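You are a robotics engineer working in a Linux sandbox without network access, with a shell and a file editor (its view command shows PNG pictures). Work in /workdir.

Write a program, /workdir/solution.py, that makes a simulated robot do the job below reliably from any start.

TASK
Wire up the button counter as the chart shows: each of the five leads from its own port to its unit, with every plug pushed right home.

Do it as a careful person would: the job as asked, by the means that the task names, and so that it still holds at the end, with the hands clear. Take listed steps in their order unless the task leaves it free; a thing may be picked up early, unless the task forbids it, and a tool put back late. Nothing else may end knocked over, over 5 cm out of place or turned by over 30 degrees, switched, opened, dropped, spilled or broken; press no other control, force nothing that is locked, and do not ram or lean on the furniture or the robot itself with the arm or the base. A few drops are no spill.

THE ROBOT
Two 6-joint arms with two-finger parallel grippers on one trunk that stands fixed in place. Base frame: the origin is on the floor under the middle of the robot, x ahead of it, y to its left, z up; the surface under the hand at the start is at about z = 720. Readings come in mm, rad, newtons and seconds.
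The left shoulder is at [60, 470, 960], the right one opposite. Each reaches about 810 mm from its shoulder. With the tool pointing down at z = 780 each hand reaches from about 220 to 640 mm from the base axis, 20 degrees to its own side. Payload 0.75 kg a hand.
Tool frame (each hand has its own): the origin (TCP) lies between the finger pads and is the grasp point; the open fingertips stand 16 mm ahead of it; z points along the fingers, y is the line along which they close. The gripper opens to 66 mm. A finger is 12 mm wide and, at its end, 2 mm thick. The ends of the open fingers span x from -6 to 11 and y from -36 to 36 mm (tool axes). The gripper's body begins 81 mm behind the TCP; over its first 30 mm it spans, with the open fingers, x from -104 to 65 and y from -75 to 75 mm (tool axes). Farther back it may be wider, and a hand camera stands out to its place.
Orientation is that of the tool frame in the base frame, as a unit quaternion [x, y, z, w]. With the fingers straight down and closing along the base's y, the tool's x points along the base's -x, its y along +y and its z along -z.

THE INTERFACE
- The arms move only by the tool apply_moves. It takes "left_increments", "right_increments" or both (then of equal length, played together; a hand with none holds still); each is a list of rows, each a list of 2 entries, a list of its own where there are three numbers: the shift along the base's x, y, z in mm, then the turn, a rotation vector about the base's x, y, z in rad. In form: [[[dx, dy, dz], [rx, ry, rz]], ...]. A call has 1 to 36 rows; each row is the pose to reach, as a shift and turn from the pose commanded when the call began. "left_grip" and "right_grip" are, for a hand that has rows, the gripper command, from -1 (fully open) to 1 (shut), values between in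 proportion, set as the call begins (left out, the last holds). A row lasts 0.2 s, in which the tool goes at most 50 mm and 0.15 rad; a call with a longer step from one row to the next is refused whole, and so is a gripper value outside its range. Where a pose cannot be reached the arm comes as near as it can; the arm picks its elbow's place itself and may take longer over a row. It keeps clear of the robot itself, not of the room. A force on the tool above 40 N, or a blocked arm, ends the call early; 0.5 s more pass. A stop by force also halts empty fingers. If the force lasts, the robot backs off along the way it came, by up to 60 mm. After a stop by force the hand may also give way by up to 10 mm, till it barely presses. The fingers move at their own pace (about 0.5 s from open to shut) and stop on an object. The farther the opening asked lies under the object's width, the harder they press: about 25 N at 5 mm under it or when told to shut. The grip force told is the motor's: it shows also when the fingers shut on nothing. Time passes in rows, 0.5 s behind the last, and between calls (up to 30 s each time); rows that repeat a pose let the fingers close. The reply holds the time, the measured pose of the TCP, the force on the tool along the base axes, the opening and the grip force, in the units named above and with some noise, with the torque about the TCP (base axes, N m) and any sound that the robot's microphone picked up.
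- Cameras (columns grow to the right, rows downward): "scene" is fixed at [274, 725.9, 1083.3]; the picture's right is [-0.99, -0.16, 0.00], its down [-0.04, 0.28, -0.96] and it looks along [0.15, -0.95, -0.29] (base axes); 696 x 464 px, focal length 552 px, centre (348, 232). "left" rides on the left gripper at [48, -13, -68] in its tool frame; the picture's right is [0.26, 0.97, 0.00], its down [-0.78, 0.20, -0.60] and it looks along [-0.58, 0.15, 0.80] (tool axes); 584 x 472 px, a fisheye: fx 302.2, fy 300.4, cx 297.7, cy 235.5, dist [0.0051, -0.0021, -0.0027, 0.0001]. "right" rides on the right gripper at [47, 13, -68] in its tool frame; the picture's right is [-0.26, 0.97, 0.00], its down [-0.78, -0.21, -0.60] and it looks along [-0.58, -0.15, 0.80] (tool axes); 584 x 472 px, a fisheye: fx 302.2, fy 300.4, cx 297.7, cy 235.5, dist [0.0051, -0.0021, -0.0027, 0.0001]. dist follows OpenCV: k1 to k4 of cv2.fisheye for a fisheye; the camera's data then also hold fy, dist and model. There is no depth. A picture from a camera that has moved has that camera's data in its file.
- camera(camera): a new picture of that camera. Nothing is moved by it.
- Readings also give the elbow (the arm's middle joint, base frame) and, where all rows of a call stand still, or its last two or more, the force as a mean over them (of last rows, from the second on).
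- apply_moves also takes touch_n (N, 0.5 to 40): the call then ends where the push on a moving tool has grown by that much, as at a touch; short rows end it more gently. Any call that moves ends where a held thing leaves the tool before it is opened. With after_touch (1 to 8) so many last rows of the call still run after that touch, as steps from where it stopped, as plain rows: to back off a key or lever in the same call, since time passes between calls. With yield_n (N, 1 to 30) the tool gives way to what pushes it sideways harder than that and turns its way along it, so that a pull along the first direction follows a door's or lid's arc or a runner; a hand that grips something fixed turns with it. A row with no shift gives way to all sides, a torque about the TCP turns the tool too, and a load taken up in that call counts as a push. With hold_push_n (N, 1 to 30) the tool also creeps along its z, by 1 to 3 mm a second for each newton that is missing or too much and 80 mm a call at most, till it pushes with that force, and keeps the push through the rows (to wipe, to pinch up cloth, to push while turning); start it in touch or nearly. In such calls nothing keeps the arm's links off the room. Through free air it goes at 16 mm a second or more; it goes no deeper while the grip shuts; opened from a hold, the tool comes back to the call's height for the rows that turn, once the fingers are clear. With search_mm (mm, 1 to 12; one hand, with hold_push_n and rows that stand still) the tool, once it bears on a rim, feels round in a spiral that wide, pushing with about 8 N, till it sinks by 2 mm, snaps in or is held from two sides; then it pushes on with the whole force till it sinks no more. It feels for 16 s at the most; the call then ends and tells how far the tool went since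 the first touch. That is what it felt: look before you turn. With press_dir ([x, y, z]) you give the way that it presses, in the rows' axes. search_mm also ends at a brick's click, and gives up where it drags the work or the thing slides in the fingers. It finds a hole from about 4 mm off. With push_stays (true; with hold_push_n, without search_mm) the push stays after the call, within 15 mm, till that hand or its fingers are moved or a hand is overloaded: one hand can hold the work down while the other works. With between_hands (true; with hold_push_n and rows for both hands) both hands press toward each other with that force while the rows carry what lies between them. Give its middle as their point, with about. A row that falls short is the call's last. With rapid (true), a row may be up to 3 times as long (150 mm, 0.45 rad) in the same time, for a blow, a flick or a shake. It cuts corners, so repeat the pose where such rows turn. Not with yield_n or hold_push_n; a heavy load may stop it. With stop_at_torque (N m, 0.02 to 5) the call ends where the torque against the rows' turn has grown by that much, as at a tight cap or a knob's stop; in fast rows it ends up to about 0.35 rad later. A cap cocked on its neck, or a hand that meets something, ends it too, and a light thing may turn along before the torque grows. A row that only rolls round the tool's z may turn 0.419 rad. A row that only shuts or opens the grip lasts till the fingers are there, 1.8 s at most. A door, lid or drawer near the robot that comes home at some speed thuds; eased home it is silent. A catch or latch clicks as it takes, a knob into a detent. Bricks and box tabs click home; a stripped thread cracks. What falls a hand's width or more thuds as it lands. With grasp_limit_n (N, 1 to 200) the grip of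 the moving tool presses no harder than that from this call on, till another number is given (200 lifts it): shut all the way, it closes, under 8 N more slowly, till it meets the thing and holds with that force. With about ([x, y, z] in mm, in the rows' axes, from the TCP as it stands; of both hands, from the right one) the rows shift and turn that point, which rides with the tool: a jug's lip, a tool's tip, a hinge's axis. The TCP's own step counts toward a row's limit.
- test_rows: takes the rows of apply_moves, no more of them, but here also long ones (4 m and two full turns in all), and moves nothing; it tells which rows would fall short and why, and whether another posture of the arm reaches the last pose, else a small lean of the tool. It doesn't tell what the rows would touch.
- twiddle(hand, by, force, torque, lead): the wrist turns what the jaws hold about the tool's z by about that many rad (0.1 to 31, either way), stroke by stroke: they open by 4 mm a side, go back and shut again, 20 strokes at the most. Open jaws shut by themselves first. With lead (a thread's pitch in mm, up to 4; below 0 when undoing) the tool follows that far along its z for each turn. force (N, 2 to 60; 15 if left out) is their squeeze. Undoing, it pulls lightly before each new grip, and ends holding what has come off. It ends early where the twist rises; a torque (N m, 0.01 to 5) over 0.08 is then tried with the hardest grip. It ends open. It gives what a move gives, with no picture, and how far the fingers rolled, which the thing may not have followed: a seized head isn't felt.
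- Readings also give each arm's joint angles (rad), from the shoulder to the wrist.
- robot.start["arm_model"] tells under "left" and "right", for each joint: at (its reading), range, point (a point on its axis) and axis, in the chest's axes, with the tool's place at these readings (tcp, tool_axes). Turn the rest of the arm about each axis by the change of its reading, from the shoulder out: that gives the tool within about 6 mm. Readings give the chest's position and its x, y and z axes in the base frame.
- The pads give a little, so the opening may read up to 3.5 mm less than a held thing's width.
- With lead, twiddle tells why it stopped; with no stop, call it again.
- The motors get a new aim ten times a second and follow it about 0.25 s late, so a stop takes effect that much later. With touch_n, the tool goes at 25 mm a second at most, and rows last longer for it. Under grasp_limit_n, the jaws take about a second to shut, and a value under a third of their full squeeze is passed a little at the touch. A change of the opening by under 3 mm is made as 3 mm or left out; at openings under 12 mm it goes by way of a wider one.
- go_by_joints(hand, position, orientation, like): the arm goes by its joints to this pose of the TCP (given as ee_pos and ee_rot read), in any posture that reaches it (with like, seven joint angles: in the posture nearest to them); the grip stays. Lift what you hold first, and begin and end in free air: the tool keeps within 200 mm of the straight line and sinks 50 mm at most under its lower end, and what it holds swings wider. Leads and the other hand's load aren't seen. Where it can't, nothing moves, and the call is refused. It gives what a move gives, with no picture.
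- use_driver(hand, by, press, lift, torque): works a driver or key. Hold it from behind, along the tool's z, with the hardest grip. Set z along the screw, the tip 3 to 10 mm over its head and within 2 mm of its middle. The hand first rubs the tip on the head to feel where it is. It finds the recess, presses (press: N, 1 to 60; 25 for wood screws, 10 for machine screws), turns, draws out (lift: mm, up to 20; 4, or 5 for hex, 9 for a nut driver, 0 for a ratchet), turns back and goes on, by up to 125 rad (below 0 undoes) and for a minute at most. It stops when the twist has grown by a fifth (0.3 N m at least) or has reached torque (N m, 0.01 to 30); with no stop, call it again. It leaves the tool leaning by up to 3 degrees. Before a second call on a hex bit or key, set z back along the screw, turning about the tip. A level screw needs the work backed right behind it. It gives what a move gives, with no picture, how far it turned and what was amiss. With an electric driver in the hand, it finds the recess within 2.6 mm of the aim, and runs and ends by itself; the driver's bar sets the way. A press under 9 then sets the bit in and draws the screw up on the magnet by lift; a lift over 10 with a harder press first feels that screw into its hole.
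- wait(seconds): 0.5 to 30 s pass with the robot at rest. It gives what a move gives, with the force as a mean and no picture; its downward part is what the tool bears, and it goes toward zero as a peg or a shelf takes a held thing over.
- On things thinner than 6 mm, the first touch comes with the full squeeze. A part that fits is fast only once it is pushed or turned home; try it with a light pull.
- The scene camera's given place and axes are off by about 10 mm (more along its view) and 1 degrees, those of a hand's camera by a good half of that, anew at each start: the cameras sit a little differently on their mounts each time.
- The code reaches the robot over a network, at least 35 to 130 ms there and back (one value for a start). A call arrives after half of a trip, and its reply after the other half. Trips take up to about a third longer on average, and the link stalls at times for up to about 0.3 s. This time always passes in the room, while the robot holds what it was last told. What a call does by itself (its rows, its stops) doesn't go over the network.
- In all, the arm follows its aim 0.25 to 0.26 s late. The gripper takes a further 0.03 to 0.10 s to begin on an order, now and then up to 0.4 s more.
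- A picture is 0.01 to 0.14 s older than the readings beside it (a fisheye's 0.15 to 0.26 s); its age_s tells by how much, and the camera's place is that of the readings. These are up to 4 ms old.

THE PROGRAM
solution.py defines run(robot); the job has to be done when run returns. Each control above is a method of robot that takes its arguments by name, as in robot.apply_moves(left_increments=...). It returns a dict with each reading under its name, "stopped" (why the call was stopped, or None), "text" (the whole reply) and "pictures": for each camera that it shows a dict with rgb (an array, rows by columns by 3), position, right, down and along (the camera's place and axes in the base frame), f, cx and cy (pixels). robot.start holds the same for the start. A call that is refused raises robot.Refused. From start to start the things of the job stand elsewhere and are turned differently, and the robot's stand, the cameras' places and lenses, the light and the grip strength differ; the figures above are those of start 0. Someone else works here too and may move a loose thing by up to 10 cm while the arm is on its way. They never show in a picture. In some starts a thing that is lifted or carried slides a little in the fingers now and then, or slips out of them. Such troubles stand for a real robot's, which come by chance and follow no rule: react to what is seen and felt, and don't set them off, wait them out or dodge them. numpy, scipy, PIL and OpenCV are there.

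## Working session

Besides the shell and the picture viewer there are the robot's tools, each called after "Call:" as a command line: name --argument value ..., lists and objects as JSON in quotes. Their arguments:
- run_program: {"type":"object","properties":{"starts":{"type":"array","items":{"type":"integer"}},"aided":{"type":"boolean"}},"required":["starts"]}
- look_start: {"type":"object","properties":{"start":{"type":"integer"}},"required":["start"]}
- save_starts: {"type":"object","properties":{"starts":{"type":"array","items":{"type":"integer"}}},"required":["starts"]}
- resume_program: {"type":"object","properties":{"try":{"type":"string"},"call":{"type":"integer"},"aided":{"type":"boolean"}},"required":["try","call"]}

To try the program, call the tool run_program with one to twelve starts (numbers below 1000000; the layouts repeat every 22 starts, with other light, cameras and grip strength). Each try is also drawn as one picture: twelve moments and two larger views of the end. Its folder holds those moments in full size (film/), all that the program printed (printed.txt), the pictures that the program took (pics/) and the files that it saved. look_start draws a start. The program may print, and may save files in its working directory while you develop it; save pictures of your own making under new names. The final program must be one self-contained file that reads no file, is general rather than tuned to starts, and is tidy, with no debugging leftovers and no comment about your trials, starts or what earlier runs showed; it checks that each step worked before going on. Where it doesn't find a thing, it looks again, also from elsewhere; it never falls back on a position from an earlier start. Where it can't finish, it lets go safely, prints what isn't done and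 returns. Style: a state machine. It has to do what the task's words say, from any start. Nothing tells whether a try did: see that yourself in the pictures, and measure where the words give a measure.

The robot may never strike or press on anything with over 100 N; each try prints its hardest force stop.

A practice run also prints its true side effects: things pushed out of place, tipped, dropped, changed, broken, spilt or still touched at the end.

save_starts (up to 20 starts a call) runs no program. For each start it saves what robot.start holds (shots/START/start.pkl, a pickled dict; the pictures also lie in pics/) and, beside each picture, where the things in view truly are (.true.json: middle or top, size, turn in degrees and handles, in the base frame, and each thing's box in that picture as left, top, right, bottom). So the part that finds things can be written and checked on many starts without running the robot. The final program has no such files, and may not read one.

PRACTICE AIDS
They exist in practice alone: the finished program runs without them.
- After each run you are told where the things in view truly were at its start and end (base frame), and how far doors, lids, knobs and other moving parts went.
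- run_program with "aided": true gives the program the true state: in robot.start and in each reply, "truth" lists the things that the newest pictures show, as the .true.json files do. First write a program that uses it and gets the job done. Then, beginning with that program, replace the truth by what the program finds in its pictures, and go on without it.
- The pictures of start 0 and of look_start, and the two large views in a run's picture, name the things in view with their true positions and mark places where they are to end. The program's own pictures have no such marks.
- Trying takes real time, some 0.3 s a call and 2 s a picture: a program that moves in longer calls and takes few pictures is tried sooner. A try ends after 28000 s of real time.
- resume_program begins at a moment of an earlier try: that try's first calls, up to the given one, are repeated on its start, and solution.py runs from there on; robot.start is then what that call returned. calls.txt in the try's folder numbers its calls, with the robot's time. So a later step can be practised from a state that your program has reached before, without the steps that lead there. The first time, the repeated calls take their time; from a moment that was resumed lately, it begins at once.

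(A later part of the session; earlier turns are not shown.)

```bash
cd /workdir && cat src/c_arm.py src/d_plugs.py
```

```text
# ---------------------------------------------------------------- the arms

def hand_pose(x, y, z, yaw=0.0, lean=0.0):
    """The tool's pose with the fingers pointing down, and `lean` degrees forward along the heading `yaw`."""
    return shift(x, y, z) @ turn(yaw, 180 - lean)


def loft(*sections):
    """Points that fill a solid of rectangular sections, each given as z and its ranges in x and y."""
    shares = np.linspace(0, 1, 4)
    layers = np.vstack([np.linspace(a, b, 4) for a, b in zip(sections, sections[1:])])
    return np.array([[x0 + u * (x1 - x0), y0 + v * (y1 - y0), z]
                     for z, x0, x1, y0, y1 in layers for u in shares for v in shares])


FINGER = loft((17.7, -1.3, 9, 0, 2.8), (-16, -13, 15.3, 0, 17), (-40, -27, 32, 0, 33), (-72, -27, 32, 0, 33))
PALM = np.vstack([loft((-72, -22, 22, -78, 78), (-100, -22, 22, -78, 78)),
                  loft((-50, 30, 65, -35, 35), (-100, 30, 65, -35, 35)),
                  loft((-97, -115, 0, -28, 28), (-138, -115, 0, -28, 28))])


def fingers(opening):
    """Points of both fingers in the tool frame."""
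    return [(FINGER + [0, opening / 2, 0]) * [1, side, 1] for side in (1, -1)]


def collides(tool, opening, obstacles=OBSTACLES):
    """Whether the hand at this pose comes too near an obstacle."""
    shape = np.vstack(fingers(opening) + [PALM])
    margin = (1.5 + 0.04 * (18 - shape[:, 2]))[:, None]
    x, y, z = apply(tool, shape).T[..., None]
    x0, x1, y0, y1, top = obstacles.T
    return bool(((x > x0 - margin) & (x < x1) & (y > y0 - margin) & (y < y1 + margin) & (z < top + margin)).any())


class Linkage:
    """The six joints of one arm, in the base frame."""

    JOINTS = [0, 1, 3, 4, 5, 6]
    SCALE = np.array([1, 1, 1, 200, 200, 200.0])

    def __init__(self, start, side):
        model = {name: np.array(value, float) for name, value in start["arm_model"][side].items()}
        chest = pose_of(Rotation.from_matrix(np.transpose(start["chest axes"])).as_matrix(), start["chest position"])
        self.at, self.range = model["at"][self.JOINTS], model["range"][self.JOINTS]
        self.points = apply(chest, model["point"][self.JOINTS])
        self.axes = unit(model["axis"][self.JOINTS] @ chest[:3, :3].T)
        self.tool = chest @ pose_of(Rotation.from_matrix(model["tool_axes"].T).as_matrix(), model["tcp"])
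        self.wrist = apply(inv(self.tool), self.points[4])
        self.screws = np.zeros((6, 4, 4))
        self.screws[:, :3, :3] = np.cross(np.eye(3), self.axes[:, None])
        self.screws[:, :3, 3] = np.cross(self.points, self.axes)

    def forward(self, angles):
        """The tool's pose, with the joints' axes and a point on each; also for many postures at once."""
        change = (angles - self.at)[..., None, None]
        links = np.eye(4) + np.sin(change) * self.screws + (1 - np.cos(change)) * (self.screws @ self.screws)
        for i in range(1, 6):
            links[..., i, :, :] = links[..., i - 1, :, :] @ links[..., i, :, :]
        axes = (links[..., :3, :3] @ self.axes[..., None])[..., 0]
        points = (links[..., :3, :3] @ self.points[..., None])[..., 0] + links[..., :3, 3]
        return links[..., 5, :, :] @ self.tool, axes, points

    def loads(self, angles):
        """The lever, in m, with which the hand's weight bears on each joint."""
        tool, axes, points = self.forward(angles)
        hand = tool[..., None, :3, 3] - 110 * tool[..., None, :3, 2]
        return (np.cross(hand - points, -UP) * axes).sum(-1) / 1000

    def bearing(self, tool):
        """The direction from the shoulder to the wrist, and the tool's heading against it, in rad."""
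        x, y, _ = apply(tool, self.wrist) - self.points[1]
        side = complex(tool[0, 1], tool[1, 1])
        return np.arctan2(y, x), np.angle(side / complex(-y, x))

    def inverse(self, tool, angles=None):
        """The posture that comes nearest to a pose, and by how many mm it misses."""
        if angles is None:
            angles = np.array([0, 0.5, 1.1, 0, 1.3, 0])
            swing, roll = np.subtract(self.bearing(tool), self.bearing(self.tool))
            angles[[0, 5]] = self.at[[0, 5]] + [swing, roll] * np.sign(self.axes[[0, 5], 2])
        for _ in range(25):
            pose, axes, points = self.forward(angles)
            miss = self.SCALE * np.r_[tool[:3, 3] - pose[:3, 3], cv2.Rodrigues(tool[:3, :3] @ pose[:3, :3].T)[0][:, 0]]
            if miss @ miss < 1e-3:
                break
            jac = np.c_[np.cross(axes, pose[:3, 3] - points), axes] * self.SCALE
            step = np.linalg.solve(jac @ jac.T + 50 * np.eye(6), jac @ miss)
            angles = np.clip(angles + step * min(1, 0.4 / np.abs(step).max()), *self.range.T)
        return angles, np.linalg.norm(miss)


class Arm:
    """One arm with its hand and camera. Poses are true ones, in the board frame."""

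    PLAY = np.array([5.5, 11.5, 8.0, 3.0, 2.5, 6.0]) / 1000
    SAG = np.array([0.0, 42.0, 34.0, 80.0, 80.0, 0.0]) / 1000
    STIFFNESS = np.array([75.0, 200, 200, 60, 80, 40])
    # A command that lies farther than this from the tool counts as a blocked arm.
    LONGEST_WINDUP = 79.0
    # The front (x) and top (z) of the robot's stand in the base frame, and what has to stay out of it.
    STAND, SHAPE = (180.0, 868.0), np.vstack(fingers(26) + [PALM])
    # How large its errors may be: the joints' offsets and sag, and the camera's seat on the hand.
    ERRORS = np.r_[np.full(6, 0.035), 0.001, 0.03, 0.03, 0.05, 0.05, 0.05, 5, 5, 8, np.full(3, 0.01)]

    def __init__(self, rig, side):
        start = rig.robot.start
        self.rig, self.side, self.sign = rig, side, 1 if side == "left" else -1
        self.linkage = Linkage(start, side)
        self.errors, self.lag, self.slack = np.zeros(len(self.ERRORS)), np.zeros(6), np.zeros(6)
        self.lens = Picture(start["pictures"][side])
        self.mount = inv(self.linkage.tool) @ self.lens.read_pose
        self.sightings = []
        self._read(start)

    def _read(self, reply):
        self.reply = reply
        self.width, self.squeeze = reply[self.side + "_grip_width"], reply[self.side + "_grasp_force"]
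        self.force = np.array(reply[self.side + "_force"], float)
        tool = pose_of(Rotation.from_quat(reply[self.side + "_ee_rot"]).as_matrix(), reply[self.side + "_ee_pos"])
        self.angles = self.linkage.inverse(tool, np.array(reply[self.side + "_joint angles"])[Linkage.JOINTS])[0]

    def _bend(self, angles, errors):
        return errors[:6] + errors[6:12] * self.linkage.loads(angles)

    def camera_in_base(self, angles, errors):
        return self.linkage.forward(angles + self._bend(angles, errors))[0] @ self.mount @ twist(errors[12:])

    @property
    def seat(self):
        """The camera's pose in the tool frame."""
        return self.mount @ twist(self.errors[12:])

    @property
    def pose(self):
        return inv(self.rig.board) @ self.linkage.forward(self.angles + self._bend(self.angles, self.errors))[0]

    def posture(self, pose):
        """The joints' readings at a pose, and by how many mm they miss it."""
        angles, miss = self.linkage.inverse(self.rig.board @ pose)
        return angles - self._bend(angles, self.errors), miss

    def strain(self, pose):
        """0 for a pose within easy reach, 1 at the limit of what is safely reached, more beyond."""
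        wrist = apply(self.rig.board @ pose, self.linkage.wrist) - self.linkage.points[1]
        stretch = (np.linalg.norm(wrist) - 540) / 48
        if stretch > 1.3:
            return stretch
        angles, miss = self.posture(pose)
        if (apply(self._command(angles, 0), self.SHAPE)[:, ::2] < self.STAND).all(1).any():
            return np.inf
        spare = np.minimum(angles - self.linkage.range[:, 0], self.linkage.range[:, 1] - angles)
        return max(0, miss, stretch, (0.4 - spare[[0, 1, 3, 4, 5]].min()) / 0.3, (0.55 - angles[4]) / 0.3,
                   (abs(angles[3]) - 1.3) / 0.6)

    def _command(self, angles, lag):
        """The pose to command so that the joints rest at these readings."""
        return self.linkage.forward(angles + lag - self.SAG * self.linkage.loads(angles))[0]

    def _run(self, path, lags, opening=None, **options):
        """One call: a row for each posture, aimed beyond it by its lag. False if it was stopped."""
        before, first = self.angles, self._command(self.angles, self.lag)
        rows = [[(pose[:3, 3] - first[:3, 3]).tolist(), untwist(pose @ inv(first))[3:].tolist()]
                for pose in self._command(np.array(path), np.array(lags))]
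        if opening is not None:
            options[self.side + "_grip"] = 1 - opening / 33
        self._read(self.rig.robot.apply_moves(**{self.side + "_increments": rows}, **options))
        if "measured" in (self.reply["stopped"] or ""):
            self.lag = self.SAG * self.linkage.loads(self.angles)
        elif self.reply["stopped"]:
            self.lag = np.clip(self.lag + self.angles - before, -self.PLAY, self.PLAY) / 2
        else:
            self.lag = path[-1] + lags[-1] - self.angles
        return not self.reply["stopped"]

    def _line(self, start, end, pace, ease):
        """Postures between two others that keep the tool on a straight line, `pace` mm apart."""
        poses = self.linkage.forward(np.array([start, end]))[0]
        length = max(np.linalg.norm(poses[1, :3, 3] - poses[0, :3, 3]), 2.8 * pace * np.linalg.norm(end - start), 0.1)
        tail = [length - rest for rest in (0.45 * pace, 0.1 * pace, 0) if rest == 0 or ease and length > 2 * rest]
        shares = np.r_[np.linspace(0, tail[0], int(tail[0] / pace) + 2)[1:], tail[1:]][:, None] / length
        path, places = start + shares * (end - start), poses[0, :3, 3] + shares * (poses[1, :3, 3] - poses[0, :3, 3])
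        for _ in range(3):
            tools, axes, points = self.linkage.forward(path)
            jac = np.cross(axes[:, :3], tools[:, None, :3, 3] - points[:, :3]).swapaxes(1, 2)
            path[:, :3] += np.linalg.solve(jac, (places - tools[:, :3, 3])[..., None])[..., 0]
        return list(path)

    def _drag(self, lag, change):
        """How far the joints trail their aim after a change of their angles, through friction."""
        way = np.sign(change) * (np.abs(change) > 0.05 * self.PLAY)
        return np.where(way != 0, way * np.maximum(way * lag, 0.85 * self.PLAY), lag)

    def move(self, *poses, pace=32.0, **options):
        """Goes through the poses, aiming beyond them by the joints' friction. False if it was stopped."""
        self.lag = np.clip(self.lag, -1.3 * self.PLAY, 1.3 * self.PLAY)
        line = [self.angles]
        for pose in poses:
            line += self._line(line[-1], self.posture(pose)[0], pace, pose is poses[-1])
        states = [np.array([self.angles, self.lag])]
        for angles in line[1:]:
            lag = self._drag(states[-1][1], angles - states[-1][0])
            step = untwist(inv(self._command(*states[-1])) @ self._command(angles, lag))
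            parts = int(max(np.linalg.norm(step[:3]) / 46, np.linalg.norm(step[3:]) / 0.138)) + 1
            states += list(np.linspace(states[-1], [angles, lag], parts + 1)[1:])
        states = np.array(states[1:] + states[-1:])
        done = all(self._run(*states[i:i + 36].swapaxes(0, 1), **options) for i in range(0, len(states), 36))
        self.slack = np.clip(self.lag, -self.PLAY, self.PLAY)
        return done

    def travel(self, pose, height=70.0, **options):
        """Goes up, over and down to a pose. False if it didn't get there."""
        ends = [self.pose, pose]
        if np.linalg.norm(untwist(inv(pose) @ self.pose) * [1, 1, 1, 100, 100, 100]) < 50:
            ends = []
        self.move(*[shift(z=height - end[2, 3]) @ end for end in ends if end[2, 3] < height - 5], pose,
                  pace=42, **options)
        return np.linalg.norm(self.pose[:3, 3] - pose[:3, 3]) < 12

    def press(self, poses, point, force):
        """Goes through the poses, a row each, while it pushes with a force along the board's x at a point.

        The joints are soft, so each is wound up by what its share of that force bends it.
        """
        states = [np.array([self.angles, self.lag])]
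        for pose in poses:
            angles = self.posture(pose)[0]
            _, axes, points = self.linkage.forward(angles)
            levers = np.cross(axes, apply(self.rig.board, point) - points) @ self.rig.board[:3, 0] / 1000
            give = levers / self.STIFFNESS
            softness = np.linalg.norm((self._command(angles, give) - self._command(angles, 0))[:3, 3])
            self.slack = self._drag(self.slack, angles - states[-1][0]) if force else np.zeros(6)
            state = np.array([angles, self.slack + give * min(force, self.LONGEST_WINDUP / softness)])
            parts = 1 + int(np.abs((state - states[-1]).sum(0)).max() / (0.04 if len(states) == 1 else 0.1))
            states += list(np.linspace(states[-1], state, parts + 1)[1:])
        return self._run(*np.array(states[1:] + states[-1:]).swapaxes(0, 1))

    def grip(self, opening):
        """Moves the fingers alone."""
        return self._run([self.angles] * 3, [self.lag] * 3, opening)

    def look(self):
        """A picture, which also knows the posture it was taken in and where the fingers leave it free."""
        picture = Picture(self.rig.robot.camera(camera=self.side)["pictures"][self.side])
        picture.angles = self.linkage.inverse(picture.read_pose @ inv(self.mount), self.angles)[0]
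        picture.arm, picture.free = self, np.ones_like(picture.grey)
        for finger in fingers(self.width):
            pixels = picture.project(apply(inv(self.seat), finger[finger[:, 2] > -41]))
            cv2.fillConvexPoly(picture.free, cv2.convexHull(pixels.astype(np.int32)), 0)
        picture.free[330:] = 0
        picture.free = cv2.erode(picture.free, np.ones((11, 11)))
        return picture

    def camera(self, picture):
        return inv(self.rig.board) @ self.camera_in_base(picture.angles, self.errors)


class Rig:
    """Both arms and the board, with the errors of their readings learnt from sightings of the print."""

    USUAL_BOARD = shift(520, -70, 720 + PORT_HEIGHT)
    BOARD_SPREAD = [100, 100, 5, 0.2]

    def __init__(self, robot):
        self.robot, self.panel = robot, Panel()
        self.board_offset = np.zeros(4)
        self.arms = [Arm(self, "right"), Arm(self, "left")]

    def _board(self, offset):
        return self.USUAL_BOARD @ twist([*offset[:3], 0, 0, offset[3]])

    @property
    def board(self):
        return self._board(self.board_offset)

    def calibrate(self):
        """Fits the board's place and the arms' errors to all sightings."""
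        batches = []
        for arm, part in zip(self.arms, np.split(np.arange(4, 4 + 2 * len(Arm.ERRORS)), 2)):
            if arm.sightings:
                angles, points, pixels = zip(*arm.sightings)
                index = np.repeat(np.arange(len(points)), [len(p) for p in points])
                batches.append((arm, part, np.array(angles), index, np.vstack(points), np.vstack(pixels)))
< truncated lines 286-288 >
...     rows = []
            for arm, part, angles, index, points, pixels in batches:
                cameras = arm.camera_in_base(angles, x[part])[index]
                rays = np.einsum("nij,ni->nj", cameras[:, :3, :3], apply(self._board(x), points) - cameras[:, :3, 3])
                rows.append(arm.lens.project(rays) - pixels)
            return np.vstack(rows)

        x = np.concatenate([self.board_offset] + [arm.errors for arm in self.arms])
        spread = np.concatenate([self.BOARD_SPREAD] + [Arm.ERRORS for _ in self.arms])
        for soft in (30, 2):
            x, self.covariance, self.misfit = solve(residuals, x, spread, soft, rounds=2)
        self.board_offset = x[:4]
        self.arms[0].errors, self.arms[1].errors = np.split(x[4:], 2)

    def sight(self, picture):
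        """Finds the print in a picture and learns from it. Returns how many letters were found."""
        arm, panel = picture.arm, self.panel
        camera, known = arm.camera(picture), len(arm.sightings)
        if known == 0:
            found = max((panel.search(picture, shift(0, y) @ camera) for y in (0, -65, 65)), key=lambda f: len(f[1]))
        elif known < 5:
            stages = [(panel.words, 8), (panel.words, 6), (panel.letters, 3), (panel.letters, 1.5)]
            found = panel.register(picture, panel.vote(picture, camera, 35)[1], (15, 0.08), stages)
        else:
            found = panel.register(picture, camera, (2, 0.01), [(panel.letters, 3), (panel.letters, 1.5)])
        _, points, pixels = found
        if len(points) >= (12 if known < 5 else 3):
            arm.sightings.append((picture.angles, points, pixels))
            self.calibrate()
        return len(points)


# ---------------------------------------------------------------- the leads
# Plug frame: the origin is the middle of the body's front, where the pin starts; x runs along the pin.

BODY_LENGTH, BODY_HEIGHT, BODY_ROUNDING = 31.7, 12.0, 2.4
BODY_MIDDLE = shift(-BODY_LENGTH / 2)
LYING = BODY_HEIGHT / 2 - PORT_HEIGHT


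class Port(NamedTuple):
    name: str
    y: float


class Lead(NamedTuple):
    colour: str
    hue: tuple
    width: float
    pin: float
    keyed: bool
    length: float
    ports: tuple


# The wiring as the chart gives it: each lead's two sockets, left one first, with their places along the fronts.
LEADS = [
    Lead("blue", (-0.44, -0.12, 0.56), 12.9, 14, False, 330, (Port("light gate", 195.1), Port("GATE", 80.0))),
    Lead("red", (0.70, -0.32, -0.38), 12.9, 30, False, 480, (Port("bowl feeder", 344.8), Port("FEEDER", 40.0))),
    Lead("black", (), 12.6, 10, False, 560, (Port("POWER", 0.0), Port("battery", -374.9))),
    Lead("green", (-0.29, 0.44, -0.16), 16.8, 9, True, 440, (Port("PRINT", -40.0), Port("label printer", -268.1))),
    Lead("yellow", (0.44, 0.22, -0.66), 12.9, 14, False, 300, (Port("START", -80.0), Port("start key", -168.1))),
]


def tint(picture, lead, shade=0.6):
    """How much each pixel looks like a lead's colour, from 0 to 1. Black is darker than `shade` of what's around."""
    key = lead.hue or shade
    if key not in picture.tints:
        pixels = picture.rgb[::4, ::4].reshape(-1, 3)
        greyish = pixels[np.ptp(pixels, axis=1) < 0.3 * pixels.max(1)]
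        bright = greyish[greyish.sum(1) > np.percentile(greyish.sum(1), 70)]
        light = picture.rgb / np.median(bright, axis=0)
        if lead.hue:
            grey = light.mean(2, keepdims=True)
            chroma, hue = (light - grey) / (grey + 0.05) / np.linalg.norm(lead.hue), unit(np.array(lead.hue))
            along = chroma @ hue
            likeness = (along - 1.6 * np.linalg.norm(chroma - along[..., None] * hue, axis=2) - 0.2) / 0.35
        else:
            around = cv2.blur(cv2.dilate(light.min(2), np.ones((41, 41))), (21, 21))
            likeness = np.minimum((shade - light.max(2) / np.clip(around, 0.4, 1.1)) / 0.2,
                                  (0.14 - np.ptp(light, axis=2)) / 0.05)
        picture.tints[key] = np.clip(likeness, 0, 1).astype(np.float32)
    return picture.tints[key]


def outline(lead, eye, held):
    """Points on a plug's outline as seen from `eye`, with the outward direction at each."""
    half = np.array([BODY_LENGTH, lead.width, BODY_HEIGHT]) / 2 - BODY_ROUNDING
    middle = BODY_MIDDLE[:3, 3]
    seen_from, points, normals = eye - middle, [], []
    for along, i, j in ((0, 1, 2), (1, 2, 0), (2, 0, 1)):
        for side_i, side_j in ((-1, -1), (-1, 1), (1, -1), (1, 1)):
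            if (side_i * seen_from[i] > half[i]) == (side_j * seen_from[j] > half[j]):
                continue
            corner = np.roll([0, side_i, side_j], along) * half
            shares = np.linspace(-0.9, 0.9, 12 if along == 0 else 6)
            if along == 0 and held and side_i * seen_from[1] > 0:
                shares = np.linspace(-1, -0.7, 4)
            if along == 1 and side_j < 0 and side_i < 0:
                shares = np.array([-1, -0.9, 0.9, 1])
            normal = unit(np.cross(np.eye(3)[along], corner - seen_from))
            normal *= np.sign(normal @ corner)
            points.append(middle + corner + np.outer(shares, np.eye(3)[along] * half) + BODY_ROUNDING * normal)
            normals.append(np.tile(normal, (len(shares), 1)))
    back = np.linspace(5, 9.5, 4)[:, None]
    for normal in unit(np.cross([[1, 0, 0], [-1, 0, 0]], eye)):
        points.append((BODY_LENGTH + back) * [-1, 0, 0] + normal * (4.15 - 0.145 * back))
        normals.append(np.tile(normal, (len(back), 1)))
    return np.vstack(points), np.vstack(normals)


def find_edges(picture, lead, view, points, normals, reach):
    """Seeks the rim of a lead's colour across an outline. Returns pixels, outward directions and which were found."""
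    seen = apply(view, points)
    pixels = picture.project(seen)
    along = np.cross(seen, normals @ view[:3, :3].T)
    along = unit(picture.project(seen + 0.2 * unit(along)) - pixels)
    outward = along[:, ::-1] * [-1, 1]
    outward *= np.sign(((picture.project(apply(view, points + 0.2 * normals)) - pixels) * outward).sum(1))[:, None]
    line = pixels[:, None] + np.arange(-reach - 3, reach + 3.1, 0.5)[:, None] * outward[:, None]
    colour = sum(picture.sample(line + k * along[:, None], picture.rgb) for k in (-1, 0, 1)) / 3
    likeness, grey = picture.sample(line, tint(picture, lead)), colour.mean(2)
    if lead.hue:
        falls = np.clip(2 * (likeness[:, :-12] - likeness[:, 12:]) - 0.4, 0, 1)
    else:
        falls = likeness[:, :-12] * np.clip((grey[:, 12:] - grey[:, :-12]) / (grey[:, :-12] + 10), 0, 1)
    peaks = [summit(row) for row in np.linalg.norm(colour[:, 8:-4] - colour[:, 4:-8], axis=2) * falls]
    offset = np.array([place[0] / 2 - reach for place, _ in peaks])
    found = (np.array([height for _, height in peaks]) > 10) & (np.abs(offset) < reach) & picture.shows(pixels)
    return pixels + offset[:, None] * outward, outward, found


def fit_plug(picture, camera, lead, guess, spread, held=False):
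    """Fits a plug's outline in a picture, starting from a guess that is off by about `spread` (mm, degrees).

    Returns its pose, in the frame of `camera` and `guess`, and the share of its outline that was seen there.
    The seventh parameter of the fit is by how many pixels the lens's blur moves all edges outward.
    """
    step, spread = np.zeros(7), np.r_[spread[:3], np.radians(spread[3:]), 0.2]

    def plug(x):
        return guess @ BODY_MIDDLE @ twist(x) @ inv(BODY_MIDDLE)

    scale = picture.focal[0] / np.linalg.norm((inv(camera) @ guess @ BODY_MIDDLE)[:3, 3])
    for reach in np.maximum(np.round(np.array([5, 3.5, 2, 1, 0.6]) * scale), 2):
        view = inv(camera) @ plug(step)
        points, normals = outline(lead, inv(view)[:3, 3], held)
        pixels, outward, found = find_edges(picture, lead, view, points, normals, reach)
        if found.sum() < 8:
            return guess, 0.0
        noise = max(0.8, 0.2 * reach)

        def residuals(x):
            misses = picture.project(apply(inv(camera) @ plug(x), points)) - pixels
            return ((misses * outward).sum(1)[found] + x[6]) / noise

        step, _, misfit = solve(residuals, step, spread, soft=1.0, rounds=3)
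    return plug(step), float((misfit * noise < 0.9).sum() / len(points))


def fit_held(picture, lead, hold):
    """Fits a plug that is in the fingers, flat or by its edges. Returns its pose in the tool and the share seen.

    The pose's roll is given as if it lay flat against the pads, since a round pin goes in either way.
    """
    arm, fits = picture.arm, []
    for roll in (0,) if arm.width < lead.width else (-35, 35):
        guess, give = hold @ turn(0, 0, roll), 12 if roll else 1
        pose, share = fit_plug(picture, arm.seat, lead, guess, [0.7, 1.2, 0.7, give, 3, 1], held=True)
        if np.linalg.norm((inv(hold @ BODY_MIDDLE) @ pose @ BODY_MIDDLE)[[0, 2], 3]) > 1.5:
            pose, share = fit_plug(picture, arm.seat, lead, pose, [2, 1, 2, give, 6, 1], held=True)
        fits.append((pose @ turn(0, 0, np.degrees(np.arctan2(pose[1, 2], pose[1, 1]))), share))
    return max(fits, key=lambda fit: fit[1])


def plug_pattern(lead, degrees):
    """Weights that answer to a plug seen from above: its colour on body and boot, none beside or before it."""
    y, x = np.meshgrid(*[np.arange(-32, 33.0)] * 2)
    angle = np.radians(degrees)
    along, across = x * np.cos(angle) + y * np.sin(angle), np.abs(y * np.cos(angle) - x * np.sin(angle))
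    half = lead.width / 2
    parts = [((np.abs(along) < 14) & (across < half - 1), 0.75), ((along < -17) & (along > -29) & (across < 2.5), 0.25),
             ((np.abs(along) < 28) & (across > half + 2.5) & (across < half + 6), -0.6),
             ((along > 19) & (along < 26) & (across < 4), -0.3)]
    return sum(part * (weight / part.sum()) for part, weight in parts).astype(np.float32)


class Plug:
    """A loose plug as it was last seen."""

    def __init__(self, lead, pose, score):
        self.lead, self.pose, self.score = lead, pose, score
        self.middle = (pose @ BODY_MIDDLE)[:3, 3]
        height = LYING if self.middle[2] < LYING + 3 else self.middle[2] - 0.5
        self.lying = shift(*self.middle[:2], height) @ turn(heading(pose)) @ inv(BODY_MIDDLE)
        self.flat = height == LYING and abs(pose[2, 0]) < 0.1
        self.inspected = False

    def near(self, point, within):
        return np.linalg.norm(self.middle[:2] - point[:2]) < within


class Table:
    """What the cameras have shown of the table: a map of each lead's colour in cells of 1 mm, and the loose plugs."""

    CORNER, SIZE = np.array([-400, -620]), (410, 1060)

    def __init__(self):
        self.cells = np.dstack([*(np.indices(self.SIZE) + self.CORNER[:, None, None]), np.full(self.SIZE, LYING + 1)])
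        self.maps = {lead: np.zeros(self.SIZE, np.float32) for lead in LEADS}
        self.unshaded = {lead: np.zeros(self.SIZE, np.float32) for lead in LEADS}
        self.patterns = {lead: [plug_pattern(lead, degrees) for degrees in range(0, 360, 10)] for lead in LEADS}
        self.plugs = []

    def read(self, image, points):
        """A map's values at these points."""
        cells = np.float32(points[..., 1::-1] - self.CORNER[::-1])
        return cv2.remap(image, cells.reshape(len(cells), -1, 2), None, cv2.INTER_LINEAR).reshape(cells.shape[:-1])

    def others(self, lead):
        """A map of all leads but one, in which shadows don't pass for the black one."""
        return np.max([self.unshaded[other] for other in LEADS if other is not lead], axis=0)

    def update(self, picture, camera, wanted):
        """Learns from a picture. `wanted` gives the ports that each lead has yet to be plugged into."""
        rays = self.cells - camera[:3, 3]
        pixels = picture.project(rays @ camera[:3, :3])
        visible = picture.shows(pixels) & (picture.sample(pixels, picture.free) > 0.5)
        visible &= (np.hypot(rays[..., 0], rays[..., 1]) < -1.5 * rays[..., 2]) & (self.cells[..., 0] < -5)
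        for lead in LEADS:
            colour = picture.sample(pixels, tint(picture, lead)) * visible
            self.maps[lead][visible] = colour[visible]
            self.unshaded[lead][visible] = picture.sample(pixels, tint(picture, lead, 0.44))[visible]
            seated = [port for port in lead.ports if port not in wanted[lead]]
            found = self._find(picture, camera, lead, colour, seated) if wanted[lead] else []
            found = [plug for plug in sorted(found, key=lambda plug: -plug.score) if self._whole(plug, visible)]
            found = [plug for i, plug in enumerate(found) if not any(plug.near(p.middle, 16) for p in found[:i])]
            self._merge(lead, found, len(wanted[lead]))

    def _whole(self, plug, visible):
        """Whether both ends of a plug are in view, or its pin's end lies against the board."""
        ends = apply(plug.pose, [[10, 0, 0], [-BODY_LENGTH - 10, 0, 0]])
        return np.all((self.read(np.float32(visible), ends) > 0.5) | [ends[0, 0] > -7, False])

    def _merge(self, lead, found, count):
        """Keeps the best sightings of a lead's plugs, and forgets those whose colour has gone from their place."""
        for old in self.plugs:
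            body = apply(old.pose, [[-x, 0, 0] for x in range(4, 30, 3)])
            if old.lead is lead and self.read(self.maps[lead], body).mean() > 0.3:
                if old.inspected or not any(old.near(plug.middle, 25) for plug in found):
                    found = [plug for plug in found if not old.near(plug.middle, 25)] + [old]
        found.sort(key=lambda plug: -plug.score)
        self.plugs = [plug for plug in self.plugs if plug.lead is not lead] + found[:count]

    def _find(self, picture, camera, lead, colour, seated):
        """The plugs in one picture's map of a colour, but for those that are seated in a port."""
        thick = cv2.blur(colour, (9, 9)) - 0.6 * cv2.blur(colour, (41, 41))
        padded, eye = np.pad(colour, 46), camera[:3, 3]
        for _ in range(8):
            row, column = np.unravel_index(np.argmax(thick), thick.shape)
            if thick[row, column] < 0.4:
                break
            cv2.circle(thick, (int(column), int(row)), 18, 0, -1)
            patch = padded[row:row + 93, column:column + 93]
            place, likeness = summit(np.array([cv2.matchTemplate(patch, p, cv2.TM_CCORR) for p in self.patterns[lead]]))
            middle = np.r_[self.CORNER + [row, column] + place[1:] - 14, LYING]
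            aloft = middle + (eye - middle) * LYING / (LYING - eye[2])
            if likeness < 0.5 or any(np.hypot(aloft[0] + 18, aloft[1] - port.y) < 20 for port in seated):
                continue
            guess = shift(*middle) @ turn(10 * place[0]) @ inv(BODY_MIDDLE)
            pose, share = fit_plug(picture, camera, lead, guess, [4, 4, 1.5, 6, 4, 9])
            if share > 0.5 and likeness + share > 1.2:
                yield Plug(lead, pose, likeness + share)
```

```bash
cd /workdir && cat src/e_plan.py
```

```text
# ---------------------------------------------------------------- choosing what to take, and how

class Grasp(NamedTuple):
    """A way to take a lying plug: how far behind its front, how the hand is turned (degrees), and
    how far the fingertips stay above the table. A high grasp passes over cables that lie beside the plug."""

    back: float
    lean: float
    roll: float
    flip: float
    clear: float

    @property
    def firm(self):
        """Whether a plug that is held this way can be pushed into a port."""
        return 10 < self.back < 21 and abs(self.roll) < 20 and not self.flip and self.clear < 2

    @property
    def cost(self):
        return (abs(self.back - 15) / 14 + abs(self.lean - 20) / 50 + (self.roll / 18) ** 2 + self.flip / 180
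                + self.clear / 10 + (self.clear > 2) * (self.lean + 2 * abs(self.roll)) / 30)

    def opening(self, lead):
        return lead.width + (7 if self.roll else 10)

    def tool(self, plug):
        pose = shift(-self.back) @ turn(self.flip, 0, self.roll) @ turn(0, 180 - self.lean)
        lowest = apply(pose, np.vstack(fingers(self.opening(plug.lead))))[:, 2].min()
        return plug.lying @ pose @ shift(z=(self.clear - BODY_HEIGHT / 2 - lowest) / pose[2, 2])


GRASPS = [Grasp(*choice) for choice in product(
    (15, 11, 20, 5, 26, 38, 50), (4, 11, 18, 26, 34), (0, -10, 10, -18, 18, -28, 28), (0, 180), (0.7, 5.2))
    if choice[4] < 2 or choice[0] < BODY_LENGTH]


class Plan(NamedTuple):
    """A plug to take. Without a port, it is only to be laid down somewhere handier."""

    plug: Plug
    arm: Arm
    grasp: Grasp
    port: Port


def at_port(port, x=0.0, y=0.0, z=0.0, roll=0.0):
    """A plug's pose that is so far from home in a port."""
    return shift(x, port.y + y, z) @ turn(0, 0, roll)


def showing(lead, port, roll):
    """Where a plug is held in front of its port to be measured, with the bare table behind it."""
    return at_port(port, -lead.pin - 95, 0, 28, roll)


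def best_roll(arm, lead, port, hold):
    """The handiest roll about the pin for putting in a plug that has the pose `hold` in the tool, with its cost."""
    options = [(np.inf, 0)]
    for roll in (0,) if lead.keyed else (0, -15, 15, -30, 30):
        tools = [pose @ inv(hold) for pose in (at_port(port, roll=roll), showing(lead, port, roll))]
        strain = max(arm.strain(tools[0]), arm.strain(tools[1]) - 0.3)
        if strain < 1 and not collides(tools[0], lead.width):
            options.append((1.5 * strain ** 2 + abs(roll) / 60, roll))
    return min(options)


class Planner:
    """Weighs the ways to take each loose plug: those near the board and clear of other cables come first."""

    MOVING_COST = 3.0

    def __init__(self, arms, table, wanted):
        self.arms, self.table, self.wanted = arms, table, wanted
        self.setbacks, self.port_costs = [], {}

    def _port_cost(self, arm, lead, port, lean):
        if (arm, port, lean) not in self.port_costs:
            hold = inv(shift(-15) @ turn(0, 180 - lean) @ shift(z=-15))
            self.port_costs[arm, port, lean] = best_roll(arm, lead, port, hold)[0]
        return self.port_costs[arm, port, lean]

    def _clutter(self, plug):
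        """Along a plug, from 15 mm before its front: other cables beside it, over it, and its own colour."""
        x, y = np.meshgrid(np.arange(15, -70, -1.0), np.arange(-18, 19.0), indexing="ij")
        points = apply(plug.pose, np.dstack([x, y, 0 * x]))
        others = self.table.read(self.table.others(plug.lead), points) * (points[..., 0] < -11)
        others = np.clip(2 * cv2.blur(others, (3, 3)) - 0.8, 0, 1)
        across, own = np.abs(y[0]), self.table.read(self.table.maps[plug.lead], points)
        over = others[:, across < 3].max(1)
        return others[:, across < plug.lead.width / 2 + 7].max(1), over, own[:, across < 5].max(1)

    def _options(self, plug, busy):
        """The plans for one plug, with their costs short of what the arm's reach adds."""
        lead, (beside, over, own) = plug.lead, self._clutter(plug)
        partners = [other for other in self.table.plugs if other.lead is lead and other is not plug]
        setbacks = [grasp for old, grasp in self.setbacks if old.lead is lead and old.near(plug.middle, 20)]
        distances = -np.array([plug.middle[0], partners[0].middle[0] if partners else 0])
        order = distances.min() / 32 + distances.max() / 100 + distances[0] / 200
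        order += 0.2 * sum(old.lead is lead for old, _ in self.setbacks)
        for grasp in GRASPS:
            zone = slice(max(0, 15 + grasp.back - 9), 15 + grasp.back + 11)
            clutter = beside[zone].mean() * (1 if grasp.clear < 2 else 0.25) + 2 * over[zone].mean()
            cost = order + grasp.cost + 4 * clutter + 3 * (grasp.back > BODY_LENGTH) * (1 - own[zone].mean())
            cost += sum(0.4 + (old.back == grasp.back) + 0.5 * (old.clear == grasp.clear) for old in setbacks)
            for arm in self.arms:
                switch = 0.3 * (arm is not busy)
                yield cost + switch + self.MOVING_COST, Plan(plug, arm, grasp, None)
                if not grasp.firm or clutter > 0.15 or not plug.flat:
                    continue
                for port in self.wanted[lead]:
                    crossed = any((other.middle[1] > plug.middle[1]) == (port is lead.ports[0]) for other in partners)
                    extra = 2.0 * crossed + abs(plug.middle[1] - port.y) / 600
                    yield cost + switch + extra + self._port_cost(arm, lead, port, grasp.lean), Plan(plug, arm, grasp, port)

    def _reach_cost(self, arm, tool, opening):
        seated = [[-BODY_LENGTH - 12, 0, port.y - 7, port.y + 7, 6]
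                  for lead in LEADS for port in lead.ports if port not in self.wanted[lead]]
        obstacles, above = np.vstack([OBSTACLES, *seated]), tool @ shift(z=-90)
        if collides(tool, opening, obstacles) or collides(above, 50):
            return np.inf
        strain = arm.strain(tool)
        return np.inf if strain > 1 or arm.strain(above) > 1.3 else strain ** 2

    def choose(self, busy):
        """The cheapest plan, or None. `busy` is the arm that is at work already."""
        options = [option for plug in self.table.plugs for option in self._options(plug, busy) if option[0] < np.inf]
        best, least = None, np.inf
        for cost, plan in sorted(options, key=lambda option: option[0] - 0.5 * option[1].plug.inspected):
            cost -= 0.5 * plan.plug.inspected
            if cost >= least:
                break
            cost += self._reach_cost(plan.arm, plan.grasp.tool(plan.plug), plan.grasp.opening(plan.plug.lead))
            if cost < least:
                best, least = plan, cost
        return best

    def place(self, plan, hold):
        """A clear place for a held plug from which it can be taken to a port, or None."""
        lead, table = plan.plug.lead, self.table
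        room = cv2.distanceTransform(np.uint8(cv2.blur(table.others(lead), (3, 3)) < 0.4), cv2.DIST_L2, 3)
        anchors = [port for port in lead.ports if port not in self.wanted[lead]]
        tried = [old.middle for old, _ in self.setbacks if old.lead is lead] + [plan.plug.middle]
        options = []
        for x, y, yaw in product(range(-240, -79, 20), range(-440, 321, 20), range(-90, 91, 30)):
            pose = shift(x, y, LYING) @ turn(yaw) @ inv(BODY_MIDDLE)
            axis = apply(pose, [[along, 0, 0] for along in range(10, -51, -10)])
            if any(np.hypot(axis[-1, 0] + 50, axis[-1, 1] - port.y) > lead.length - 110 for port in anchors):
                continue
            swing = abs(heading(inv(plan.plug.pose) @ pose))
            cost = max(0, 35 - table.read(room, axis).min()) / 6 + swing / 120 + abs(x + 130) / 200
            cost += np.hypot(*([x, y] - plan.plug.middle[:2])) / 400
            cost += min(abs(y - port.y) for port in self.wanted[lead]) / 400
            options.append((cost + sum(np.hypot(*([x, y] - old[:2])) < 30 for old in tried), pose))
        best, least = None, np.inf
        for cost, pose in sorted(options, key=lambda option: option[0]):
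            if cost >= least:
                break
            cost += self._reach_cost(plan.arm, pose @ inv(hold), 40)
            if cost < least:
                cost += self._next_cost(Plug(lead, pose, 0))
            if cost < least:
                best, least = pose, cost
        return best

    def _next_cost(self, plug):
        """How handy a lying plug is to put into a port."""
        costs = [5.0]
        for arm, port, lean in product(self.arms, self.wanted[plug.lead], (11, 26)):
            cost = self._port_cost(arm, plug.lead, port, lean)
            if cost < min(costs):
                costs.append(cost + 2 * arm.strain(Grasp(15, lean, 0, 0, 0.7).tool(plug)) ** 2)
        return min(costs)
```

```bash
cd /workdir && cat src/f_job.py
```

```text
# ---------------------------------------------------------------- the job

# Poses of the hands (x, y, z, yaw, lean): for learning the arms' errors from the print, and for overlooking the table.
TOURS = {
    "right": [(-110, -40, 60, 0, 42), (-90, -60, 40, 75, 25), (-90, -150, 60, 5, 35),
              (-80, -40, 40, -45, 25), (-70, -10, 25, 10, 35), (-70, -270, 60, -10, 25)],
    "left": [(-110, 130, 60, -15, 42), (-90, 110, 40, -65, 25), (-80, 200, 70, -5, 38),
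             (-80, 160, 40, 25, 30), (-70, 100, 25, -10, 38), (-70, 300, 60, -10, 35)],
}
OVERLOOKS = [(x, y, 210, 0, lean) for y in (-330, -60, 230) for x, lean in ((-150, 10), (-240, 0))]

# Where a pin is aimed, try after try, in steps of what its socket forgives.
AIMS = [(0, 0), (0, 0), (0, 1), (0, -1), (1, 0), (-1, 0), (0.7, 1.7), (-0.7, -1.7), (-0.7, 1.7), (0.7, -1.7)]

# How a plug is worked in, row by row, as a lift and a roll (degrees): a round one is twisted, a keyed one rocked.
TWIST = [(-1, 4), (-1, 7), (0, 3), (1, -4), (1, -7), (0, -3), (0, 0)]
ROCK = [(-2, 0), (-2, 0), (2, 0), (2, 0), (-2, 0), (-2, 0), (2, 0), (2, 0), (0, 0)]
STILL = [(0, 0)] * 2


class Seating:
    """A plug that is in a port: the arm and the hand's attitude that put it there, and how far it stands out."""

    def __init__(self, plan, hold, roll):
        self.plan, self.hold, self.roll = plan, hold, roll
        self.gap, self.home, self.checked, self.pushes = 0.0, False, False, 0


class Job:
    """The state machine. Each state is a method that returns the next one."""

    MOST_GRASPS, MOST_STEPS, MOST_BLIND_SURVEYS, MOST_PUSHES = 70, 1500, 5, 5
    HARDEST_PUSH = 25.0

    def __init__(self, robot):
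        self.rig, self.table = Rig(robot), Table()
        self.wanted = {lead: list(lead.ports) for lead in LEADS}
        self.planner = Planner(self.rig.arms, self.table, self.wanted)
        self.arm, self.plan, self.hold, self.roll = self.rig.arms[1], None, None, 0
        self.focus, self.seatings, self.snapped = np.array([-150, -60]), {}, False
        self.grasps = self.blind_surveys = self.misses = 0

    def run(self):
        state = self.calibrate
        for _ in range(self.MOST_STEPS):
            try:
                state = state()
            except self.rig.robot.Refused as refusal:
                print("A call was refused:", refusal)
                state = self.recover
            if state is None:
                break
        self.finish()

    # -- helpers

    @property
    def lead(self):
        return self.plan.plug.lead

    def park(self):
        self.arm.travel(hand_pose(-220, 70 + 400 * self.arm.sign, 170, 0, 5), opening=66)

    def use(self, arm):
        """One arm works at a time, while the other waits at its own side."""
        if arm is not self.arm:
            self.park()
            self.arm = arm
        return arm

    def look_at_table(self):
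        picture = self.arm.look()
        self.table.update(picture, self.arm.camera(picture), self.wanted)
        return picture

    def holding(self):
        return self.arm.width > 2.5

    def forget(self, lead):
        """A lead has been moved: its plugs have to be found again, and the others looked at before they are taken."""
        self.table.plugs = [plug for plug in self.table.plugs if plug.lead is not lead]
        for plug in self.table.plugs:
            plug.inspected = False

    def let_go(self):
        """Opens the fingers a little and draws them off along their length."""
        self.arm.grip(max(self.arm.width, self.lead.width) + 10)
        self.arm.move(self.arm.pose @ shift(z=-60))

    def setback(self):
        self.planner.setbacks.append((self.plan.plug, self.plan.grasp))

    def tip(self):
        """Where the held plug's tip is: how deep in the port, and how far (y, z) aside of its middle."""
        return apply(self.arm.pose @ self.hold, [self.lead.pin, 0, 0]) - [0, self.plan.port.y, 0]

    def tool_at(self, depth, y=0.0, z=0.0, roll=0.0):
        """The tool's pose that puts the held plug's tip there."""
        return at_port(self.plan.port, depth - self.lead.pin, y, z, self.roll + roll) @ inv(self.hold)

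    def press(self, force, motion, aim=(0, 0)):
        """Pushes the held plug on, and listens for its snap. Returns how deep it is."""
        depth = max(self.tip()[0], 0) + 1
        poses = [self.tool_at(depth, aim[0], aim[1] + lift, roll) for lift, roll in motion]
        self.arm.press(poses, [0, self.plan.port.y, 0], force)
        self.snapped |= bool(self.arm.reply.get("heard")) and self.tip()[0] > self.lead.pin - 5
        return self.tip()[0]

    def ease_off(self):
        self.arm.press([self.arm.pose], [0, self.plan.port.y, 0], 0)

    def gap(self):
        """How far the plug stands out of its port in a new picture, or None if none is seen there."""
        lead, picture = self.lead, self.arm.look()
        self.rig.sight(picture)
        camera = self.arm.camera(picture)
        guesses = [at_port(self.plan.port, -x, roll=self.roll + roll)
                   for x in range(0, lead.pin, 5) for roll in ((0,) if lead.keyed else (0, 45))]
        pose, share = max((fit_plug(picture, camera, lead, guess, [3, 1, 0.7, 9, 2, 2]) for guess in guesses),
                          key=lambda fit: fit[1])
        return -pose[0, 3] if share > 0.4 else None

    # -- states

    def calibrate(self):
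        """Each hand looks at the units' print from several sides, and again from elsewhere if it sees too little."""
        for arm in self.rig.arms:
            self.use(arm)
            for offset in (shift(), shift(-25, -20 * arm.sign, 15), shift(-10, 30 * arm.sign, 30)):
                if len(arm.sightings) < 5:
                    for view in TOURS[arm.side]:
                        arm.travel(offset @ hand_pose(*view), height=0, opening=66)
                        self.rig.sight(arm.look())
            if len(arm.sightings) < 5:
                print("The counter and its units were not found.")
                return None
        self.focus = np.array([-150, 230])
        return self.survey

    def survey(self):
        """Overlooks the table till all loose plugs are known. Each fruitless survey looks from other places."""
        offset = shift(0, 45 * (-1) ** self.blind_surveys, -60) if self.blind_surveys else shift()
        yaw = 25 * ((self.blind_surveys + 1) // 2) * (-1) ** self.blind_surveys
        for x, y, z, _, lean in sorted(OVERLOOKS, key=lambda view: np.hypot(*(view[:2] - self.focus))):
            if len(self.table.plugs) == sum(map(len, self.wanted.values())):
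                break
            self.use(self.rig.arms[int(y > 100)]).travel(offset @ hand_pose(x, y, z, yaw, lean), opening=66)
            self.look_at_table()
        return self.choose

    def choose(self):
        if not any(self.wanted.values()) or self.grasps >= self.MOST_GRASPS:
            return self.check
        self.plan = self.planner.choose(self.arm)
        if self.plan is None:
            self.blind_surveys += 1
            self.table.plugs = []
            return self.survey if self.blind_surveys <= self.MOST_BLIND_SURVEYS else self.check
        return self.grasp if self.plan.plug.inspected else self.inspect

    def inspect(self):
        """Looks at the chosen plug from above: is it still there, and what lies around it?"""
        plug, arm, grasp, _ = self.plan
        self.table.plugs.remove(plug)
        self.focus = plug.middle[:2]
        if self.use(arm).travel(grasp.tool(plug) @ shift(z=-90), opening=50):
            self.rig.sight(self.look_at_table())
        for seen in self.table.plugs:
            if seen.lead is plug.lead and seen.near(plug.middle, 25):
                seen.inspected = True
                return self.choose
        self.setback()
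        return self.survey

    def grasp(self):
        """Comes down on the plug, with a last look on the way, and checks what the fingers have got."""
        plug, arm, grasp, port = self.plan
        lead, tool = plug.lead, grasp.tool(plug)
        self.grasps += 1
        self.focus, plug.inspected = plug.middle[:2], False
        self.use(arm).travel(tool @ shift(z=-90), opening=grasp.opening(lead))
        arm.move(tool @ shift(z=-35))
        picture = arm.look()
        pose, share = fit_plug(picture, arm.camera(picture), lead, plug.pose, [2, 2, 1.5, 6, 3, 4])
        if share < 0.35:
            self.setback()
            arm.move(tool @ shift(z=-90))
            return self.choose
        plug = Plug(lead, pose, plug.score)
        tool = grasp.tool(plug)
        for height in (22, 10, 0):
            arm.move(tool @ shift(z=-height))
        if arm.pose[2, 3] - tool[2, 3] > 1:
            arm.move(shift(z=-0.5) @ tool)
        above = arm.pose[2, 3] - tool[2, 3]
        if above < 7:
            arm.grip(0)
        widths = (BODY_HEIGHT - 2, np.hypot(lead.width, BODY_HEIGHT)) if grasp.back < BODY_LENGTH else (2.5, 10)
        if not widths[0] < arm.width < widths[1]:
            self.setback()
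            self.let_go()
            return self.choose
        self.hold = self.square(inv(arm.pose) @ plug.lying, grasp)
        firm = above < 3 and (abs(arm.width + 1 - lead.width) < 1.2 or not lead.keyed)
        self.plan = Plan(plug, arm, grasp, port if firm else None)
        self.forget(lead)
        backward = -pose[:3, 0] * [1, 1, 0]
        arm.move(shift(z=8) @ tool, shift(*(30 * backward + 25 * UP)) @ tool, shift(*(40 * backward + 90 * UP)) @ tool)
        self.misses = 0
        return self.present if self.plan.port else self.set_down

    @staticmethod
    def square(hold, grasp):
        """A plug's pose in the tool once the pads have centred it and turned it flat against them."""
        middle, side = (hold @ BODY_MIDDLE)[:3, 3] * [1, 0, 1], np.array([0, -1 if grasp.flip else 1, 0])
        along = unit(hold[:3, 0] * [1, 0, 1])
        return pose_of(np.array([along, side, np.cross(along, side)]).T, middle) @ inv(BODY_MIDDLE)

    def present(self):
        """Holds the plug in front of its port and measures how it sits in the fingers."""
        arm, lead, port = self.arm, self.lead, self.plan.port
        cost, self.roll = best_roll(arm, lead, port, self.hold)
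        if cost == np.inf or self.misses == len(AIMS):
            return self.set_down
        arm.travel(showing(lead, port, self.roll) @ inv(self.hold), height=0 if self.misses else 60)
        if not self.holding():
            return self.recover
        hold, share = fit_held(arm.look(), lead, self.hold)
        pads = apply(inv(hold), [3, 0, 14])
        if share < 0.3 or not -26 < pads[0] < -10 or pads[2] > 4:
            return self.set_down
        self.hold = hold
        return self.enter

    def enter(self):
        """Brings the pin up to the socket and feels with a light push whether it goes in."""
        arm, lead = self.arm, self.lead
        forgiven = 1.2 if lead.keyed else 2.0
        aim = np.array(AIMS[self.misses]) * forgiven
        target = aim.astype(float)
        arm.move(self.tool_at(-45, target[0], target[1] + 5), self.tool_at(-24, *target))
        self.rig.sight(arm.look())
        for again in range(4):
            for depth in (-24, -13, -3)[not again:]:
                arm.move(self.tool_at(depth, *target))
            miss = self.tip()[1:] - aim
            if np.linalg.norm(miss) < forgiven / 2 or not self.holding():
                break
            target -= 0.7 * miss
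        if not self.holding():
            return self.recover
        self.snapped = False
        for force, motion, least in ((4, STILL, -np.inf), (7, STILL, -np.inf), (8, STILL if lead.keyed else TWIST, 1.7),
                                     (11, ROCK if lead.keyed else TWIST, 2.5), (14, ROCK if lead.keyed else TWIST, 3.5)):
            depth = self.press(force, motion, aim)
            if depth > 4.5:
                return self.push
            if depth < least:
                break
        else:
            return self.push
        self.ease_off()
        arm.move(shift(-20) @ arm.pose)
        self.misses += 1
        return self.present

    def push(self):
        """Works the plug in, harder whenever it stalls, till it snaps home; one more push then beds it."""
        motion, depth, force, stalls = ROCK if self.lead.keyed else TWIST, self.tip()[0], 10.0, 0
        while not self.snapped and stalls < 3 and depth < self.lead.pin + 4 and self.holding():
            gain = self.press(force, motion) - depth
            depth += gain
            if gain < 1.5 and not self.snapped:
                stalls += force == self.HARDEST_PUSH and gain < 0.7
                force = min(force + 3, self.HARDEST_PUSH)
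        if self.snapped:
            self.press(force, motion)
        return self.release

    def release(self):
        """Eases off, lets go and looks whether the plug is home."""
        arm, lead, port = self.arm, self.lead, self.plan.port
        self.ease_off()
        if port in self.wanted[lead]:
            self.wanted[lead].remove(port)
            self.seatings[port] = Seating(self.plan, self.hold, self.roll)
        seating, felt = self.seatings[port], max(0, lead.pin - self.tip()[0])
        self.let_go()
        arm.move(shift(-5, 0, 5) @ arm.pose, opening=50)
        gap = self.gap()
        seating.gap, seating.pushes = felt if gap is None else gap, seating.pushes + 1
        seating.home = seating.gap < 1.5 or gap is None if self.snapped else seating.gap < 0.8 and seating.pushes > 1
        self.focus, self.blind_surveys = np.array([-150, np.mean([other.y for other in lead.ports])]), 0
        return self.survey if seating.home or seating.pushes >= self.MOST_PUSHES else self.reseat

    def reseat(self):
        """Takes hold of a plug that may stand out of its port, to push it again."""
        seating = self.seatings[self.plan.port]
        lean = np.degrees(np.arcsin(seating.hold[2, 0]))
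        self.hold, self.snapped = inv(shift(-17) @ turn(0, 180 - lean) @ shift(z=-13)), False
        arm, tool = self.use(self.plan.arm), self.tool_at(self.lead.pin - seating.gap)
        arm.travel(tool @ shift(z=-50), opening=self.lead.width + 12)
        for height in (25, 12, 0):
            arm.move(tool @ shift(z=-height))
        arm.grip(0)
        if arm.width > BODY_HEIGHT - 2:
            return self.push
        self.wanted[self.lead].append(self.plan.port)
        del self.seatings[self.plan.port]
        return self.recover

    def set_down(self):
        """Lays the held plug on a clear part of the table, to be taken anew."""
        plug, arm, _, _ = self.plan
        if not self.holding():
            return self.recover
        place = self.planner.place(self.plan, self.hold)
        place = plug.pose if place is None else place
        tool = place @ inv(self.hold)
        tool = shift(z=max(1, 1 - PORT_HEIGHT - apply(tool, np.vstack(fingers(30)))[:, 2].min())) @ tool
        arm.travel(shift(z=25) @ tool, height=40)
        arm.move(tool)
        self.setback()
        self.let_go()
        arm.move(tool @ shift(z=-90), opening=50)
        self.look_at_table()
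        self.focus = place[:2, 3]
        return self.survey

    def recover(self):
        """After a plug was lost from the fingers: gets clear and seeks it."""
        self.focus = self.arm.pose[:2, 3]
        self.arm.grip(max(self.arm.width + 8, 26))
        self.arm.move(shift(z=max(0, 70 - self.arm.pose[2, 3])) @ self.arm.pose)
        if self.plan:
            self.setback()
            self.forget(self.lead)
        return self.survey

    def check(self):
        """Looks at every port once more, since a plug may have been pulled; in doubt it is pushed again."""
        for port, seating in sorted(self.seatings.items(), key=lambda item: (item[1].plan.arm.sign, item[0].y)):
            if seating.checked:
                continue
            seating.checked, self.plan, self.roll = True, seating.plan, seating.roll
            view = shift(-5, 0, 5) @ at_port(port, roll=seating.roll) @ inv(seating.hold) @ shift(z=-60)
            self.use(seating.plan.arm).travel(view, height=40, opening=50)
            gap = self.gap()
            seating.home, seating.gap = gap is not None and gap < 1.5, gap or 0.0
            if not seating.home:
                return self.reseat
        return None

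    def finish(self):
        if self.plan and 2.5 < self.arm.width < self.lead.width + 5:
            self.set_down()
        self.park()
        missing = [f"{lead.colour} lead at {port.name}" for lead in LEADS for port in lead.ports
                   if port not in self.seatings or not self.seatings[port].home]
        print("Not pushed home: " + ", ".join(missing) if missing else "All five leads are plugged in.")


def run(robot):
    Job(robot).run()
```

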